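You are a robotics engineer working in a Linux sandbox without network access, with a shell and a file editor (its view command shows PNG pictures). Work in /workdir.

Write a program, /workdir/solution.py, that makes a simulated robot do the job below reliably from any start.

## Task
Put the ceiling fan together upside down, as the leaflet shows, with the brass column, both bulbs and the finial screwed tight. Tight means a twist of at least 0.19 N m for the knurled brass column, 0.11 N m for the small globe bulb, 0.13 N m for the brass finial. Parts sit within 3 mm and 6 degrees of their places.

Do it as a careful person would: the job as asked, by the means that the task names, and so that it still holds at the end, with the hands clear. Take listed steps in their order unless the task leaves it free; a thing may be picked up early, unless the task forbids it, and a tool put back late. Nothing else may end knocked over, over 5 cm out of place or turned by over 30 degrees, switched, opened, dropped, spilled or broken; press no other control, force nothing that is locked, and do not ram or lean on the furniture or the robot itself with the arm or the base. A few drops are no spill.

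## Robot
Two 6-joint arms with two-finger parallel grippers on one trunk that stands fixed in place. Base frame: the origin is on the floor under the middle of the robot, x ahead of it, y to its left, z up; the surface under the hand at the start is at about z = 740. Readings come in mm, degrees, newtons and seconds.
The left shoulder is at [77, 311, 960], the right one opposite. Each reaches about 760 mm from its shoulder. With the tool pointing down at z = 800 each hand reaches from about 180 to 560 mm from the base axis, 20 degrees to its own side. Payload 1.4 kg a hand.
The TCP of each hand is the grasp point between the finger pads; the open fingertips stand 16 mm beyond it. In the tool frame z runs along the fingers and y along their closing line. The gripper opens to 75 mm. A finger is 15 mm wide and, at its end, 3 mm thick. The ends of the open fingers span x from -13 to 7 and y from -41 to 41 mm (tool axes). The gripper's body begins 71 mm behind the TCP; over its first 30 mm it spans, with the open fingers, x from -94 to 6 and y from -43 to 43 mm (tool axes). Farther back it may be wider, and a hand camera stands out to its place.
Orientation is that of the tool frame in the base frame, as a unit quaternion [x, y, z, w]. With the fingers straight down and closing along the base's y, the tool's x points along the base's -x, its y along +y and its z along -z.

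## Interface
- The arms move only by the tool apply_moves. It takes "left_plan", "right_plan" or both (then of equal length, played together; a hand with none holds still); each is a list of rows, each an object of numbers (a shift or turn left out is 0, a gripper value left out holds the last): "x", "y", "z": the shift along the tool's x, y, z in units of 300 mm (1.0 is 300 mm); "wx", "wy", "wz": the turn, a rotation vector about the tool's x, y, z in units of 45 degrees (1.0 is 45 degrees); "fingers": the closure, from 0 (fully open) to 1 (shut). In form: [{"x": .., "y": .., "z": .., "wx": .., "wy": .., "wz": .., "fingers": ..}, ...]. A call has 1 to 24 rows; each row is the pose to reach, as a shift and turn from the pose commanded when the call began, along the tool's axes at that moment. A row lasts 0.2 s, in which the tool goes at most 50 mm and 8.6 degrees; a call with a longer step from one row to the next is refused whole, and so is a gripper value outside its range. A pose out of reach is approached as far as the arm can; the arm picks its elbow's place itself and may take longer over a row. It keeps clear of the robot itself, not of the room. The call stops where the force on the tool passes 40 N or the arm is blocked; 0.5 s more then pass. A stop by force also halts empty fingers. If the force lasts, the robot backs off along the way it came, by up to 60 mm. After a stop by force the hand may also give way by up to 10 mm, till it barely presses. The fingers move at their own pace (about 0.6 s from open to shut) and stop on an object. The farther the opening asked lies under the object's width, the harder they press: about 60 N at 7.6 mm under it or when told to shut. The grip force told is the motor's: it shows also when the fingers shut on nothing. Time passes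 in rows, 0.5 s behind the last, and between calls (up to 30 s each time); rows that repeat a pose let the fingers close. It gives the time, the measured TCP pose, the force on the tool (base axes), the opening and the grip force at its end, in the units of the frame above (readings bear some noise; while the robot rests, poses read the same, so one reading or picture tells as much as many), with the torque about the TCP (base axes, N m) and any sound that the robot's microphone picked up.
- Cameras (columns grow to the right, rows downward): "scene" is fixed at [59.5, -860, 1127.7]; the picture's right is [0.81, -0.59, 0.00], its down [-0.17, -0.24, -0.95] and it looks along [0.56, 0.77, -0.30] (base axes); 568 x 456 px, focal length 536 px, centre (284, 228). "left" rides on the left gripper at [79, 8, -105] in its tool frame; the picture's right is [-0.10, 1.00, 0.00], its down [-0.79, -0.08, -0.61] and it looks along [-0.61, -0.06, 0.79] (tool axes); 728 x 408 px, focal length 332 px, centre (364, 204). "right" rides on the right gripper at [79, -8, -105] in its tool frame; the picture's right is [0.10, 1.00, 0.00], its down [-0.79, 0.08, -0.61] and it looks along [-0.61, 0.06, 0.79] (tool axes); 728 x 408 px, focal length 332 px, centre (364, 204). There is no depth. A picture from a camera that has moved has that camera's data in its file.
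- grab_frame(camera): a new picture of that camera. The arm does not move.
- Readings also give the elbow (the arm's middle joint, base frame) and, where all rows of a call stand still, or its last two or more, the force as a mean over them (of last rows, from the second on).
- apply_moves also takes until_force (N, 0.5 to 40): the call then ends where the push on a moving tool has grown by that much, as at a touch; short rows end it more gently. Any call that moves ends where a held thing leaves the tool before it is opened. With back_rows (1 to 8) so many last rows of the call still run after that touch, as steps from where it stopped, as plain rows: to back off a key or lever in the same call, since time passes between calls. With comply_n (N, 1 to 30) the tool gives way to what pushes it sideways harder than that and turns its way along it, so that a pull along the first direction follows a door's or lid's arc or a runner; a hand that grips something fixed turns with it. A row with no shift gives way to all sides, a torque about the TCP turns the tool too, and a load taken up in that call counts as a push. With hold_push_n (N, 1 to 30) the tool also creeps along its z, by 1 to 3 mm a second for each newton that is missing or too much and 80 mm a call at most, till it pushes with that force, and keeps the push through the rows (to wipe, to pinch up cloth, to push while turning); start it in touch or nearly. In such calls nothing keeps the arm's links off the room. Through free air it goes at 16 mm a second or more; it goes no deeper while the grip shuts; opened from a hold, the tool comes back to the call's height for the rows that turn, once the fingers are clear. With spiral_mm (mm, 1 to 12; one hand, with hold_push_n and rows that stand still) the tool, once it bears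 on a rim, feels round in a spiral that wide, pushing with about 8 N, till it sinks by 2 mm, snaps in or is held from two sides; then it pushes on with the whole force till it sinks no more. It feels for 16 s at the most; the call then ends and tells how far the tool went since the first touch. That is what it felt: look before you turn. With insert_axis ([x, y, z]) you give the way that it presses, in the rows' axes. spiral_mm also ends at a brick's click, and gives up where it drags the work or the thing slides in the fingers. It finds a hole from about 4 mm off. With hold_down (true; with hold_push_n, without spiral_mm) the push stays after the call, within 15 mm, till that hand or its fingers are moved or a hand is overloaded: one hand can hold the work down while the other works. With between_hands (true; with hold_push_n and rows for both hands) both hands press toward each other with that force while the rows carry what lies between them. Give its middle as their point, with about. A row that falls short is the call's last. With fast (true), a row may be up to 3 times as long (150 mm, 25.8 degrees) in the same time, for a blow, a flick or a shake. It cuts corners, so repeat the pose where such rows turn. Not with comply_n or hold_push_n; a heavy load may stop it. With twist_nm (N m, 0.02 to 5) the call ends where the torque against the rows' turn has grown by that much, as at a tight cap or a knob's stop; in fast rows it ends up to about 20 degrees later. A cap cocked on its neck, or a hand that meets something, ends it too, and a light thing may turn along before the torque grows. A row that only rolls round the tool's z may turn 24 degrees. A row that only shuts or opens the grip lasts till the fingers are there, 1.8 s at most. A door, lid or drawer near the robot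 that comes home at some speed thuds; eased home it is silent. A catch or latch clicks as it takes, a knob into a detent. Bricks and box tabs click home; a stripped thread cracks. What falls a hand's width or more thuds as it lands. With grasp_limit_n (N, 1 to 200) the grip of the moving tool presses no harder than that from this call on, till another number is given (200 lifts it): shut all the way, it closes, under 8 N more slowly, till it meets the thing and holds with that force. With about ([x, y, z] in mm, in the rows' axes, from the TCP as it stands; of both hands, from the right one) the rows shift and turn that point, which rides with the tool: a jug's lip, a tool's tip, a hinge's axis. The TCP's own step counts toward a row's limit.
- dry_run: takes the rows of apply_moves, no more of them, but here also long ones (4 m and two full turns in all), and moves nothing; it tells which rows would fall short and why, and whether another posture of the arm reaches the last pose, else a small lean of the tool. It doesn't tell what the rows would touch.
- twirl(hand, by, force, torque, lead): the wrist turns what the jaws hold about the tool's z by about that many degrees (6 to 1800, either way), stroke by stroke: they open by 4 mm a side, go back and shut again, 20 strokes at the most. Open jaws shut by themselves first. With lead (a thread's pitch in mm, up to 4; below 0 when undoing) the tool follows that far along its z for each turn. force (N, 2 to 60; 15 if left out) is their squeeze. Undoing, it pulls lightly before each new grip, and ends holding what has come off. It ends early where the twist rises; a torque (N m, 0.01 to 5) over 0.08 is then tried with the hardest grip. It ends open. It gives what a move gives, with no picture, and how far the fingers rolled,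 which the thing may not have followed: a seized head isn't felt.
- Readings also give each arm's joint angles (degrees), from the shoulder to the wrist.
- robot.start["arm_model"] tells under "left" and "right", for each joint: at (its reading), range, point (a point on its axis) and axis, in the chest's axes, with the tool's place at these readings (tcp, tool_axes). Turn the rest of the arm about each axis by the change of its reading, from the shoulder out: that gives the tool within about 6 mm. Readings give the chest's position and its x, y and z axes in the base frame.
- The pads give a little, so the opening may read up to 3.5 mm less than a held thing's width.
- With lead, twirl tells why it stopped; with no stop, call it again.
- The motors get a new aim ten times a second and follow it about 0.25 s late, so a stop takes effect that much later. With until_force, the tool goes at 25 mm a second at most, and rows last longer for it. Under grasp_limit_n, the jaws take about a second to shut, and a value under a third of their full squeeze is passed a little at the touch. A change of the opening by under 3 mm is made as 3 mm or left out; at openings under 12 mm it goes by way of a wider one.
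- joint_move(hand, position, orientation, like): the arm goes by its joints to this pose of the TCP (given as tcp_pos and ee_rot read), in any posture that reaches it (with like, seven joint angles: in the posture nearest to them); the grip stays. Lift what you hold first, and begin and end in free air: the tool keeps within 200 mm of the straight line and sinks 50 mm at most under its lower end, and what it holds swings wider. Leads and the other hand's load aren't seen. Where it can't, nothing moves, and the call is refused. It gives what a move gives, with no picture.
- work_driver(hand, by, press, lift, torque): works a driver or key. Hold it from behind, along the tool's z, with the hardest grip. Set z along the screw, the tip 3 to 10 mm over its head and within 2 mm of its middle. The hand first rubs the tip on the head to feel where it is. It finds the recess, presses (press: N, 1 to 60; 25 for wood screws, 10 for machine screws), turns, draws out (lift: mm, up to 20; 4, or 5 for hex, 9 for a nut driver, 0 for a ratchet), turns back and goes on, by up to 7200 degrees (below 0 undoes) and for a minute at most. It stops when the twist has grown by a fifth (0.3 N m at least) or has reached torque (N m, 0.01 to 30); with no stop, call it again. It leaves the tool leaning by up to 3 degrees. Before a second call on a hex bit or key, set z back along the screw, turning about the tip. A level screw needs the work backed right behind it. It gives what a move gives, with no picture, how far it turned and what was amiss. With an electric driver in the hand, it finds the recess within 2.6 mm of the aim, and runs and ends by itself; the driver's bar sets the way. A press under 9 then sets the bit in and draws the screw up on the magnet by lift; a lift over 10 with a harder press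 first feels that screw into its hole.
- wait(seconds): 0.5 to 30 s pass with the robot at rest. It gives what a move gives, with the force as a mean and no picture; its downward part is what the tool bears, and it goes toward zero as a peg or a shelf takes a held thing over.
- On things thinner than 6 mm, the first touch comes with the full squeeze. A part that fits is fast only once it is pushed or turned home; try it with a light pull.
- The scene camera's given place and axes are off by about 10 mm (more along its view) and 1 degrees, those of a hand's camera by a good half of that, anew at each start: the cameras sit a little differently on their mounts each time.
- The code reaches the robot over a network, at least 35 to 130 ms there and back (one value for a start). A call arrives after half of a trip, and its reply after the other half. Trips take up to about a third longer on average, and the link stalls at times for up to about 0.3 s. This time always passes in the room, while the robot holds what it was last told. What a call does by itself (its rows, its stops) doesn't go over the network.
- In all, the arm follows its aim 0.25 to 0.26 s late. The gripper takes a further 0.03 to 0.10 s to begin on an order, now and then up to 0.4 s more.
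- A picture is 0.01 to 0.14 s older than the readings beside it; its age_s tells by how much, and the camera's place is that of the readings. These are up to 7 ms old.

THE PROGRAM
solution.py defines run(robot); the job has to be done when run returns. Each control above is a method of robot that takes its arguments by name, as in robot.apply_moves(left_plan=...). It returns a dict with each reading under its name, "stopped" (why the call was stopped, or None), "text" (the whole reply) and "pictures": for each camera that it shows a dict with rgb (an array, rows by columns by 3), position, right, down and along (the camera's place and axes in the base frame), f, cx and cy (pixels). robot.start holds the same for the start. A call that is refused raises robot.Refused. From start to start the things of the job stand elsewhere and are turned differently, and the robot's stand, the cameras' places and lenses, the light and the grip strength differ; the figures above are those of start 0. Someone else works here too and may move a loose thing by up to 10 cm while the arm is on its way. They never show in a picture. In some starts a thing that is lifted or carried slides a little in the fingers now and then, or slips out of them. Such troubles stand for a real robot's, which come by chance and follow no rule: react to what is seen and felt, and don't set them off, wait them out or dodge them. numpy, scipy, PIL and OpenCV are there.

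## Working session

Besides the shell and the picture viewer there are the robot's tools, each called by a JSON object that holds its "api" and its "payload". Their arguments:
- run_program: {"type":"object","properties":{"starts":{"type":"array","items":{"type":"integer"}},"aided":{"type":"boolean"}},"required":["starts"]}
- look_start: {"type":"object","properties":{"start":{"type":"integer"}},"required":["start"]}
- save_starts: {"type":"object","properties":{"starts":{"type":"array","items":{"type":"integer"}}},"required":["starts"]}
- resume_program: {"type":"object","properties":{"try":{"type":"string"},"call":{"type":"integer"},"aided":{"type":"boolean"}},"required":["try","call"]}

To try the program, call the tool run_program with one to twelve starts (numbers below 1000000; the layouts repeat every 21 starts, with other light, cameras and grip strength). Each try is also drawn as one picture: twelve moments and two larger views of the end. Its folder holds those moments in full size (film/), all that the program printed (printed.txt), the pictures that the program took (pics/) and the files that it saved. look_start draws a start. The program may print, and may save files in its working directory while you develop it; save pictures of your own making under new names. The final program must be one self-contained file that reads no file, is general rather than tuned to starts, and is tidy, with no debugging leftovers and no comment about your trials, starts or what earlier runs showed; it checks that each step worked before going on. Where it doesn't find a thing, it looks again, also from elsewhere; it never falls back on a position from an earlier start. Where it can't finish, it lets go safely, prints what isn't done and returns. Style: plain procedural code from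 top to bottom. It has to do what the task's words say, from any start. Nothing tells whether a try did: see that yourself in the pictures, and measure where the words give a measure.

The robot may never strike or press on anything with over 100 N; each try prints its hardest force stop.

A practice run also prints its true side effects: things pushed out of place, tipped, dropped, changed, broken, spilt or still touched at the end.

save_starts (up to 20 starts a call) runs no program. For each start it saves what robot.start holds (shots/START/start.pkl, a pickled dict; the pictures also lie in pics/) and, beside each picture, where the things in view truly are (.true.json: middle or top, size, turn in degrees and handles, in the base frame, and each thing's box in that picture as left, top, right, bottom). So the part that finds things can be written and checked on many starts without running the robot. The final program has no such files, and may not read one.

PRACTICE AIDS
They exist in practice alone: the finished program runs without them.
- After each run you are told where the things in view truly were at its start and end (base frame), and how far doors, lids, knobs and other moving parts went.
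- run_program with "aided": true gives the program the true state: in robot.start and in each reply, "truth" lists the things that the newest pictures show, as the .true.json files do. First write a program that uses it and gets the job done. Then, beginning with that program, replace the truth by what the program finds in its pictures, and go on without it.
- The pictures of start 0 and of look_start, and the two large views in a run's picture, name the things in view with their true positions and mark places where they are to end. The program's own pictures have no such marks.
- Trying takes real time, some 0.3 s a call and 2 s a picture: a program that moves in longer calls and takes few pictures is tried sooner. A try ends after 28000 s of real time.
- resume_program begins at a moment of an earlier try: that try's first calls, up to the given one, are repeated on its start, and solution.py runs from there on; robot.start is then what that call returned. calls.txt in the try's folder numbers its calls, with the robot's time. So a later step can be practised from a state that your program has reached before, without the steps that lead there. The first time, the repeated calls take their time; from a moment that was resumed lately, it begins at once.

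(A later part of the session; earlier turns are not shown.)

{"api": "run_program", "payload": {"starts": [21,23,24,25,27,31,35,37,39,41], "aided": true}}

```text
start 21: the program ran to its end; ended at 24 s after 18 calls; force stops 0; side effects: none; picture: runs/014_start21/film.png
truly, at the start (base frame, mm): ceiling fan motor middle [565.0, 0.0, 835.0], turned -90.0 degrees; fan paddle middle [498.0, 521.0, 754.0], turned -35.0 degrees; fan paddle middle [507.0, 325.0, 764.0], turned 0.0 degrees; fan paddle middle [507.0, -325.0, 764.0], turned 0.0 degrees; fan paddle middle [507.0, -450.0, 764.0], turned 0.0 degrees; hub cover middle [565.0, 185.0, 766.0], turned -90.0 degrees; lamp pan middle [740.0, 390.0, 762.0], turned -90.0 degrees; amber lamp shade middle [763.0, -429.0, 801.0], turned -96.0 degrees; thick black washer middle [336.0, 172.0, 752.0], turned 125.0 degrees; knurled brass column middle [395.0, 45.0, 799.0], turned -90.0 degrees; small globe bulb middle [469.0, -172.0, 761.0], turned -84.0 degrees; small globe bulb middle [719.0, -62.0, 761.0], turned -24.0 degrees; brass finial middle [355.0, -89.0, 761.0], turned -170.0 degrees; tan felt board middle [585.0, 0.0, 756.0], turned -90.0 degrees
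truly, at the end (base frame, mm): ceiling fan motor middle [565.0, 0.0, 835.0], turned -90.0 degrees; fan paddle middle [498.0, 521.0, 754.0], turned -35.0 degrees; fan paddle middle [507.0, 325.0, 764.0], turned 0.0 degrees; fan paddle middle [507.0, -325.0, 764.0], turned 0.0 degrees; fan paddle middle [507.0, -450.0, 764.0], turned 0.0 degrees; hub cover middle [565.0, 185.0, 766.0], turned -90.0 degrees; lamp pan middle [740.0, 390.0, 762.0], turned -90.0 degrees; amber lamp shade middle [763.0, -429.0, 801.0], turned -96.0 degrees; thick black washer middle [336.0, 172.0, 752.0], turned 125.0 degrees; knurled brass column middle [395.0, 45.0, 799.0], turned -90.0 degrees; small globe bulb middle [469.0, -172.0, 761.0], turned -84.0 degrees; small globe bulb middle [719.0, -62.0, 761.0], turned -24.0 degrees; brass finial middle [355.0, -89.0, 761.0], turned -170.0 degrees

start 23: the program ran to its end; ended at 24 s after 18 calls; force stops 0; side effects: none; picture: runs/014_start23/film.png
truly, at the start (base frame, mm): ceiling fan motor middle [565.0, -50.0, 835.0], turned -90.0 degrees; fan paddle middle [507.0, 400.0, 764.0], turned 0.0 degrees; fan paddle middle [507.0, 275.0, 764.0], turned 0.0 degrees; fan paddle middle [507.0, -375.0, 764.0], turned 0.0 degrees; fan paddle middle [506.0, -500.0, 764.0], turned 0.0 degrees; hub cover middle [565.0, 135.0, 766.0], turned -90.0 degrees; lamp pan middle [743.0, 397.0, 762.0], turned 91.0 degrees; amber lamp shade middle [779.0, -489.0, 801.0], turned -101.0 degrees; thick black washer middle [345.0, -117.0, 753.0], turned -82.0 degrees; knurled brass column middle [395.0, -5.0, 799.0], turned -90.0 degrees; small globe bulb middle [481.0, -172.0, 761.0], turned 9.0 degrees; small globe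 bulb middle [729.0, -37.0, 761.0], turned 50.0 degrees; brass finial middle [539.0, -167.0, 761.0], turned 86.0 degrees; tan felt board middle [585.0, -50.0, 756.0], turned -90.0 degrees
truly, at the end (base frame, mm): ceiling fan motor middle [565.0, -50.0, 835.0], turned -90.0 degrees; fan paddle middle [507.0, 400.0, 764.0], turned 0.0 degrees; fan paddle middle [507.0, 275.0, 764.0], turned 0.0 degrees; fan paddle middle [507.0, -375.0, 764.0], turned 0.0 degrees; fan paddle middle [506.0, -500.0, 764.0], turned 0.0 degrees; hub cover middle [565.0, 135.0, 766.0], turned -90.0 degrees; lamp pan middle [743.0, 397.0, 762.0], turned 91.0 degrees; amber lamp shade middle [779.0, -489.0, 801.0], turned -101.0 degrees; thick black washer middle [345.0, -117.0, 753.0], turned -82.0 degrees; knurled brass column middle [395.0, -5.0, 799.0], turned -90.0 degrees; small globe bulb middle [481.0, -172.0, 761.0], turned 9.0 degrees; small globe bulb middle [729.0, -37.0, 761.0], turned 50.0 degrees; brass finial middle [539.0, -167.0, 761.0], turned 86.0 degrees

start 24: the program ran to its end; ended at 24 s after 18 calls; force stops 0; side effects: none; picture: runs/014_start24/film.png
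truly, at the start (base frame, mm): ceiling fan motor middle [543.0, -52.0, 835.0], turned 18.0 degrees; fan paddle middle [504.0, 404.0, 764.0], turned 1.0 degrees; fan paddle middle [506.0, 279.0, 764.0], turned 1.0 degrees; fan paddle middle [516.0, -370.0, 764.0], turned 1.0 degrees; fan paddle middle [518.0, -495.0, 764.0], turned 1.0 degrees; hub cover middle [566.0, 140.0, 766.0], turned -89.0 degrees; lamp pan middle [738.0, 348.0, 762.0], turned -89.0 degrees; amber lamp shade middle [750.0, -432.0, 801.0], turned -89.0 degrees; thick black washer middle [361.0, -54.0, 753.0], turned -76.0 degrees; knurled brass column middle [398.0, -2.0, 799.0], turned -89.0 degrees; small globe bulb middle [434.0, -298.0, 761.0], turned -174.0 degrees; small globe bulb middle [642.0, -210.0, 761.0], turned 103.0 degrees; brass finial middle [521.0, -272.0, 761.0], turned -167.0 degrees
truly, at the end (base frame, mm): ceiling fan motor middle [543.0, -52.0, 835.0], turned 18.0 degrees; fan paddle middle [504.0, 404.0, 764.0], turned 1.0 degrees; fan paddle middle [506.0, 279.0, 764.0], turned 1.0 degrees; fan paddle middle [516.0, -370.0, 764.0], turned 1.0 degrees; fan paddle middle [518.0, -495.0, 764.0], turned 1.0 degrees; hub cover middle [566.0, 140.0, 766.0], turned -89.0 degrees; lamp pan middle [738.0, 348.0, 762.0], turned -89.0 degrees; amber lamp shade middle [750.0, -432.0, 801.0], turned -89.0 degrees; thick black washer middle [361.0, -54.0, 753.0], turned -76.0 degrees; knurled brass column middle [398.0, -2.0, 799.0], turned -89.0 degrees; small globe bulb middle [434.0, -298.0, 761.0], turned -174.0 degrees; small globe bulb middle [642.0, -210.0, 761.0], turned 103.0 degrees; brass finial middle [521.0, -272.0, 761.0], turned -167.0 degrees

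start 25: the program ran to its end; ended at 26 s after 18 calls; force stops 0; side effects: none; picture: runs/014_start25/film.png
truly, at the start (base frame, mm): ceiling fan motor middle [565.0, -50.0, 835.0], turned -90.0 degrees; fan paddle middle [533.0, 498.0, 753.0], turned -7.0 degrees; fan paddle middle [507.0, 275.0, 764.0], turned 0.0 degrees; fan paddle middle [507.0, -375.0, 764.0], turned 0.0 degrees; fan paddle middle [506.0, -500.0, 764.0], turned 0.0 degrees; hub cover middle [565.0, 135.0, 766.0], turned -90.0 degrees; lamp pan middle [740.0, 340.0, 762.0], turned -90.0 degrees; amber lamp shade middle [743.0, -467.0, 801.0], turned -99.0 degrees; thick black washer middle [429.0, 64.0, 753.0], turned -18.0 degrees; knurled brass column middle [395.0, -5.0, 799.0], turned -90.0 degrees; small globe bulb middle [440.0, -208.0, 761.0], turned 126.0 degrees; small globe bulb middle [786.0, -272.0, 761.0], turned 21.0 degrees; brass finial middle [358.0, -269.0, 761.0], turned -129.0 degrees
truly, at the end (base frame, mm): ceiling fan motor middle [565.0, -50.0, 835.0], turned -90.0 degrees; fan paddle middle [533.0, 498.0, 753.0], turned -7.0 degrees; fan paddle middle [507.0, 275.0, 764.0], turned 0.0 degrees; fan paddle middle [507.0, -375.0, 764.0], turned 0.0 degrees; fan paddle middle [506.0, -500.0, 764.0], turned 0.0 degrees; hub cover middle [565.0, 135.0, 766.0], turned -90.0 degrees; lamp pan middle [740.0, 340.0, 762.0], turned -90.0 degrees; amber lamp shade middle [743.0, -467.0, 801.0], turned -99.0 degrees; thick black washer middle [429.0, 64.0, 753.0], turned -18.0 degrees; knurled brass column middle [395.0, -5.0, 799.0], turned -90.0 degrees; small globe bulb middle [440.0, -208.0, 761.0], turned 126.0 degrees; small globe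 bulb middle [786.0, -272.0, 761.0], turned 21.0 degrees; brass finial middle [358.0, -269.0, 761.0], turned -129.0 degrees

start 27: the program ran to its end; ended at 24 s after 18 calls; force stops 0; side effects: none; picture: runs/014_start27/film.png
truly, at the start (base frame, mm): ceiling fan motor middle [515.0, 0.0, 835.0], turned -90.0 degrees; fan paddle middle [457.0, 450.0, 764.0], turned 0.0 degrees; fan paddle middle [457.0, 325.0, 764.0], turned 0.0 degrees; fan paddle middle [457.0, -325.0, 764.0], turned 0.0 degrees; fan paddle middle [457.0, -450.0, 764.0], turned 0.0 degrees; hub cover middle [447.0, 181.0, 766.0], turned -175.0 degrees; lamp pan middle [690.0, 390.0, 762.0], turned -90.0 degrees; amber lamp shade middle [710.0, -329.0, 801.0], turned 151.0 degrees; thick black washer middle [324.0, -42.0, 753.0], turned 32.0 degrees; knurled brass column middle [345.0, 45.0, 799.0], turned -90.0 degrees; small globe bulb middle [446.0, -198.0, 761.0], turned 172.0 degrees; small globe bulb middle [539.0, -171.0, 761.0], turned -129.0 degrees; brass finial middle [328.0, -188.0, 761.0], turned -110.0 degrees; tan felt board middle [535.0, 0.0, 756.0], turned -90.0 degrees
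truly, at the end (base frame, mm): ceiling fan motor middle [515.0, 0.0, 835.0], turned -90.0 degrees; fan paddle middle [457.0, 450.0, 764.0], turned 0.0 degrees; fan paddle middle [457.0, 325.0, 764.0], turned 0.0 degrees; fan paddle middle [457.0, -325.0, 764.0], turned 0.0 degrees; fan paddle middle [457.0, -450.0, 764.0], turned 0.0 degrees; hub cover middle [447.0, 181.0, 766.0], turned -175.0 degrees; lamp pan middle [690.0, 390.0, 762.0], turned -90.0 degrees; amber lamp shade middle [710.0, -329.0, 801.0], turned 151.0 degrees; thick black washer middle [324.0, -42.0, 753.0], turned 32.0 degrees; knurled brass column middle [345.0, 45.0, 799.0], turned -90.0 degrees; small globe bulb middle [446.0, -198.0, 761.0], turned 172.0 degrees; small globe bulb middle [539.0, -171.0, 761.0], turned -129.0 degrees; brass finial middle [328.0, -188.0, 761.0], turned -110.0 degrees

start 31: the program ran to its end; ended at 25 s after 18 calls; force stops 0; side effects: none; picture: runs/014_start31/film.png
truly, at the start (base frame, mm): ceiling fan motor middle [565.0, -37.0, 835.0], turned -89.0 degrees; fan paddle middle [500.0, 413.0, 764.0], turned 1.0 degrees; fan paddle middle [502.0, 288.0, 764.0], turned 1.0 degrees; fan paddle middle [511.0, -362.0, 764.0], turned 1.0 degrees; fan paddle middle [512.0, -487.0, 764.0], turned 1.0 degrees; hub cover middle [491.0, 136.0, 766.0], turned 7.0 degrees; lamp pan middle [735.0, 355.0, 762.0], turned -89.0 degrees; amber lamp shade middle [751.0, -378.0, 801.0], turned 4.0 degrees; thick black washer middle [357.0, 146.0, 753.0], turned 57.0 degrees; knurled brass column middle [394.0, 6.0, 799.0], turned -89.0 degrees; small globe bulb middle [461.0, -210.0, 761.0], turned -51.0 degrees; small globe bulb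 middle [663.0, -262.0, 761.0], turned -116.0 degrees; brass finial middle [380.0, -137.0, 761.0], turned -98.0 degrees; red t-shirt middle [558.0, 728.0, 772.0], its own corners (two of the hem, then the upper outer ends) [[479.0, 723.0, 741.0], [551.0, 732.0, 741.0], [608.0, 629.0, 741.0], [504.0, 804.0, 741.0]], the middle of its top edge [642.0, 705.0, 745.0], 20% lying open
truly, at the end (base frame, mm): ceiling fan motor middle [565.0, -37.0, 835.0], turned -89.0 degrees; fan paddle middle [500.0, 413.0, 764.0], turned 1.0 degrees; fan paddle middle [502.0, 288.0, 764.0], turned 1.0 degrees; fan paddle middle [511.0, -362.0, 764.0], turned 1.0 degrees; fan paddle middle [512.0, -487.0, 764.0], turned 1.0 degrees; hub cover middle [491.0, 136.0, 766.0], turned 7.0 degrees; lamp pan middle [735.0, 355.0, 762.0], turned -89.0 degrees; amber lamp shade middle [751.0, -378.0, 801.0], turned 4.0 degrees; thick black washer middle [357.0, 146.0, 753.0], turned 57.0 degrees; knurled brass column middle [394.0, 6.0, 799.0], turned -89.0 degrees; small globe bulb middle [461.0, -210.0, 761.0], turned -51.0 degrees; small globe bulb middle [663.0, -262.0, 761.0], turned -116.0 degrees; brass finial middle [380.0, -137.0, 761.0], turned -98.0 degrees

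start 35: the program ran to its end; ended at 25 s after 18 calls; force stops 0; side effects: none; picture: runs/014_start35/film.png
truly, at the start (base frame, mm): ceiling fan motor middle [565.0, -50.0, 835.0], turned -90.0 degrees; fan paddle middle [507.0, 400.0, 764.0], turned 0.0 degrees; fan paddle middle [507.0, 275.0, 764.0], turned 0.0 degrees; fan paddle middle [507.0, -375.0, 764.0], turned 0.0 degrees; fan paddle middle [507.0, -500.0, 764.0], turned 0.0 degrees; hub cover middle [565.0, 135.0, 766.0], turned -90.0 degrees; lamp pan middle [740.0, 340.0, 762.0], turned -90.0 degrees; amber lamp shade middle [740.0, -440.0, 801.0], turned -90.0 degrees; thick black washer middle [377.0, 119.0, 753.0], turned -105.0 degrees; knurled brass column middle [395.0, -5.0, 799.0], turned -90.0 degrees; small globe bulb middle [469.0, -226.0, 761.0], turned 35.0 degrees; small globe bulb middle [723.0, -41.0, 761.0], turned -19.0 degrees; brass finial middle [470.0, -291.0, 761.0], turned -137.0 degrees
truly, at the end (base frame, mm): ceiling fan motor middle [565.0, -50.0, 835.0], turned -90.0 degrees; fan paddle middle [507.0, 400.0, 764.0], turned 0.0 degrees; fan paddle middle [507.0, 275.0, 764.0], turned 0.0 degrees; fan paddle middle [507.0, -375.0, 764.0], turned 0.0 degrees; fan paddle middle [507.0, -500.0, 764.0], turned 0.0 degrees; hub cover middle [565.0, 135.0, 766.0], turned -90.0 degrees; lamp pan middle [740.0, 340.0, 762.0], turned -90.0 degrees; amber lamp shade middle [740.0, -440.0, 801.0], turned -90.0 degrees; thick black washer middle [377.0, 119.0, 753.0], turned -105.0 degrees; knurled brass column middle [395.0, -5.0, 799.0], turned -90.0 degrees; small globe bulb middle [469.0, -226.0, 761.0], turned 35.0 degrees; small globe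 bulb middle [723.0, -41.0, 761.0], turned -19.0 degrees; brass finial middle [470.0, -291.0, 761.0], turned -137.0 degrees

start 37: the program ran to its end; ended at 24 s after 18 calls; force stops 0; side effects: none; picture: runs/014_start37/film.png
truly, at the start (base frame, mm): ceiling fan motor middle [555.0, -70.0, 835.0], turned 177.0 degrees; fan paddle middle [507.0, 400.0, 764.0], turned 0.0 degrees; fan paddle middle [507.0, 275.0, 764.0], turned 0.0 degrees; fan paddle middle [507.0, -375.0, 764.0], turned 0.0 degrees; fan paddle middle [506.0, -500.0, 764.0], turned 0.0 degrees; hub cover middle [565.0, 135.0, 766.0], turned -90.0 degrees; lamp pan middle [740.0, 340.0, 762.0], turned -90.0 degrees; amber lamp shade middle [768.0, -329.0, 801.0], turned 12.0 degrees; thick black washer middle [404.0, 156.0, 753.0], turned 163.0 degrees; knurled brass column middle [395.0, -5.0, 799.0], turned -90.0 degrees; small globe bulb middle [517.0, -246.0, 761.0], turned 141.0 degrees; small globe bulb middle [668.0, -212.0, 761.0], turned -68.0 degrees; brass finial middle [408.0, -229.0, 761.0], turned 139.0 degrees; tan felt board middle [585.0, -50.0, 756.0], turned -90.0 degrees
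truly, at the end (base frame, mm): ceiling fan motor middle [555.0, -70.0, 835.0], turned 177.0 degrees; fan paddle middle [507.0, 400.0, 764.0], turned 0.0 degrees; fan paddle middle [507.0, 275.0, 764.0], turned 0.0 degrees; fan paddle middle [507.0, -375.0, 764.0], turned 0.0 degrees; fan paddle middle [506.0, -500.0, 764.0], turned 0.0 degrees; hub cover middle [565.0, 135.0, 766.0], turned -90.0 degrees; lamp pan middle [740.0, 340.0, 762.0], turned -90.0 degrees; amber lamp shade middle [768.0, -329.0, 801.0], turned 12.0 degrees; thick black washer middle [404.0, 156.0, 753.0], turned 163.0 degrees; knurled brass column middle [395.0, -5.0, 799.0], turned -90.0 degrees; small globe bulb middle [517.0, -246.0, 761.0], turned 141.0 degrees; small globe bulb middle [668.0, -212.0, 761.0], turned -68.0 degrees; brass finial middle [408.0, -229.0, 761.0], turned 139.0 degrees

start 39: the program ran to its end; ended at 26 s after 18 calls; force stops 0; side effects: none; picture: runs/014_start39/film.png
truly, at the start (base frame, mm): ceiling fan motor middle [565.0, -50.0, 835.0], turned -90.0 degrees; fan paddle middle [507.0, 400.0, 764.0], turned 0.0 degrees; fan paddle middle [507.0, 275.0, 764.0], turned 0.0 degrees; fan paddle middle [507.0, -375.0, 764.0], turned 0.0 degrees; fan paddle middle [506.0, -500.0, 764.0], turned 0.0 degrees; hub cover middle [565.0, 135.0, 766.0], turned -90.0 degrees; lamp pan middle [740.0, 340.0, 762.0], turned -90.0 degrees; amber lamp shade middle [776.0, -456.0, 801.0], turned -150.0 degrees; thick black washer middle [338.0, 86.0, 753.0], turned 172.0 degrees; knurled brass column middle [395.0, -5.0, 799.0], turned -90.0 degrees; small globe bulb middle [447.0, -288.0, 761.0], turned -48.0 degrees; small globe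 bulb middle [684.0, -196.0, 761.0], turned 42.0 degrees; brass finial middle [502.0, -237.0, 761.0], turned -136.0 degrees
truly, at the end (base frame, mm): ceiling fan motor middle [565.0, -50.0, 835.0], turned -90.0 degrees; fan paddle middle [507.0, 400.0, 764.0], turned 0.0 degrees; fan paddle middle [507.0, 275.0, 764.0], turned 0.0 degrees; fan paddle middle [507.0, -375.0, 764.0], turned 0.0 degrees; fan paddle middle [506.0, -500.0, 764.0], turned 0.0 degrees; hub cover middle [565.0, 135.0, 766.0], turned -90.0 degrees; lamp pan middle [740.0, 340.0, 762.0], turned -90.0 degrees; amber lamp shade middle [776.0, -456.0, 801.0], turned -150.0 degrees; thick black washer middle [338.0, 86.0, 753.0], turned 172.0 degrees; knurled brass column middle [395.0, -5.0, 799.0], turned -90.0 degrees; small globe bulb middle [447.0, -288.0, 761.0], turned -48.0 degrees; small globe bulb middle [684.0, -196.0, 761.0], turned 42.0 degrees; brass finial middle [502.0, -237.0, 761.0], turned -136.0 degrees

start 41: the program ran to its end; ended at 23 s after 18 calls; force stops 0; side effects: none; picture: runs/014_start41/film.png
truly, at the start (base frame, mm): ceiling fan motor middle [515.0, -10.0, 835.0], turned -91.0 degrees; fan paddle middle [446.0, 503.0, 754.0], turned -28.0 degrees; fan paddle middle [460.0, 315.0, 764.0], turned -1.0 degrees; fan paddle middle [453.0, -335.0, 764.0], turned -1.0 degrees; fan paddle middle [452.0, -460.0, 764.0], turned -1.0 degrees; hub cover middle [516.0, 175.0, 766.0], turned -91.0 degrees; lamp pan middle [693.0, 378.0, 762.0], turned -91.0 degrees; amber lamp shade middle [714.0, -436.0, 801.0], turned 10.0 degrees; thick black washer middle [294.0, 115.0, 753.0], turned -15.0 degrees; knurled brass column middle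 [345.0, 36.0, 799.0], turned -91.0 degrees; small globe bulb middle [412.0, -221.0, 761.0], turned -154.0 degrees; small globe bulb middle [588.0, -238.0, 761.0], turned -143.0 degrees; brass finial middle [328.0, -235.0, 761.0], turned -82.0 degrees; tan felt board middle [535.0, -11.0, 756.0], turned -91.0 degrees
truly, at the end (base frame, mm): ceiling fan motor middle [515.0, -10.0, 835.0], turned -91.0 degrees; fan paddle middle [446.0, 503.0, 754.0], turned -28.0 degrees; fan paddle middle [460.0, 315.0, 764.0], turned -1.0 degrees; fan paddle middle [453.0, -335.0, 764.0], turned -1.0 degrees; fan paddle middle [452.0, -460.0, 764.0], turned -1.0 degrees; hub cover middle [516.0, 175.0, 766.0], turned -91.0 degrees; lamp pan middle [693.0, 378.0, 762.0], turned -91.0 degrees; amber lamp shade middle [714.0, -436.0, 801.0], turned 10.0 degrees; thick black washer middle [294.0, 115.0, 753.0], turned -15.0 degrees; knurled brass column middle [345.0, 36.0, 799.0], turned -91.0 degrees; small globe bulb middle [412.0, -221.0, 761.0], turned -154.0 degrees; small globe bulb middle [588.0, -238.0, 761.0], turned -143.0 degrees; brass finial middle [328.0, -235.0, 761.0], turned -82.0 degrees
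```

```bash
cd /workdir; ls; ls src dev runs; wc -l src/*.py dev/*.py
```

```text
dev
old
pics
runs
shots
solution.py
src
start0
v
dev:
__pycache__
aims.py
arm0.py
arm1.pkl
ba.py
ba1.pkl
ba2.pkl
exp1.py
exp2.py
fing.py
fing0.pkl
fing1.pkl
fing2.py
fing3.pkl
fing3.py
hooks.py
kin.py
lib.py
models0.py
mont.py
show.py
t1.py
t2.py
t3.py
t4.py
t5.py
t6.py
t7.py
t8.py
t9.py
u1.py
u2.py
u3.py
u4.py
u5.py
u6.py
util.py
w1.py
w2.pkl
w2.py
w3.py

runs:
002_start1
004_start0
005_start0
006_start1
006_start2
006_start3
006_start4
007_start7
007_start9
008_start0
009_start7
010_start0
010_start1
010_start2
010_start3
010_start4
011_start1
011_start7
012_start12
012_start15
012_start17
012_start8
013_start0
013_start1
013_start2
013_start3
013_start4
013_start6
014_start21
014_start23
014_start24
014_start25
014_start27
014_start31
014_start35
014_start37
014_start39
014_start41

src:
a_geom.py
b_shapes.py
c_parts.py
d_edges.py
e_kin.py
f_track.py
g_room.py
h_move.py
    95 src/a_geom.py
   152 src/b_shapes.py
   122 src/c_parts.py
   149 src/d_edges.py
    45 src/e_kin.py
   188 src/f_track.py
   113 src/g_room.py
   136 src/h_move.py
    23 dev/aims.py
    63 dev/arm0.py
    54 dev/ba.py
   112 dev/exp1.py
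    63 dev/exp2.py
    30 dev/fing.py
    45 dev/fing2.py
    42 dev/fing3.py
    34 dev/hooks.py
    47 dev/kin.py
    78 dev/lib.py
    34 dev/models0.py
    20 dev/mont.py
    26 dev/show.py
    16 dev/t1.py
    26 dev/t2.py
    30 dev/t3.py
    40 dev/t4.py
    29 dev/t5.py
    15 dev/t6.py
    20 dev/t7.py
    25 dev/t8.py
    12 dev/t9.py
     8 dev/u1.py
    28 dev/u2.py
     8 dev/u3.py
    18 dev/u4.py
     6 dev/u5.py
     8 dev/u6.py
    25 dev/util.py
    10 dev/w1.py
    30 dev/w2.py
    12 dev/w3.py
  2037 total
```

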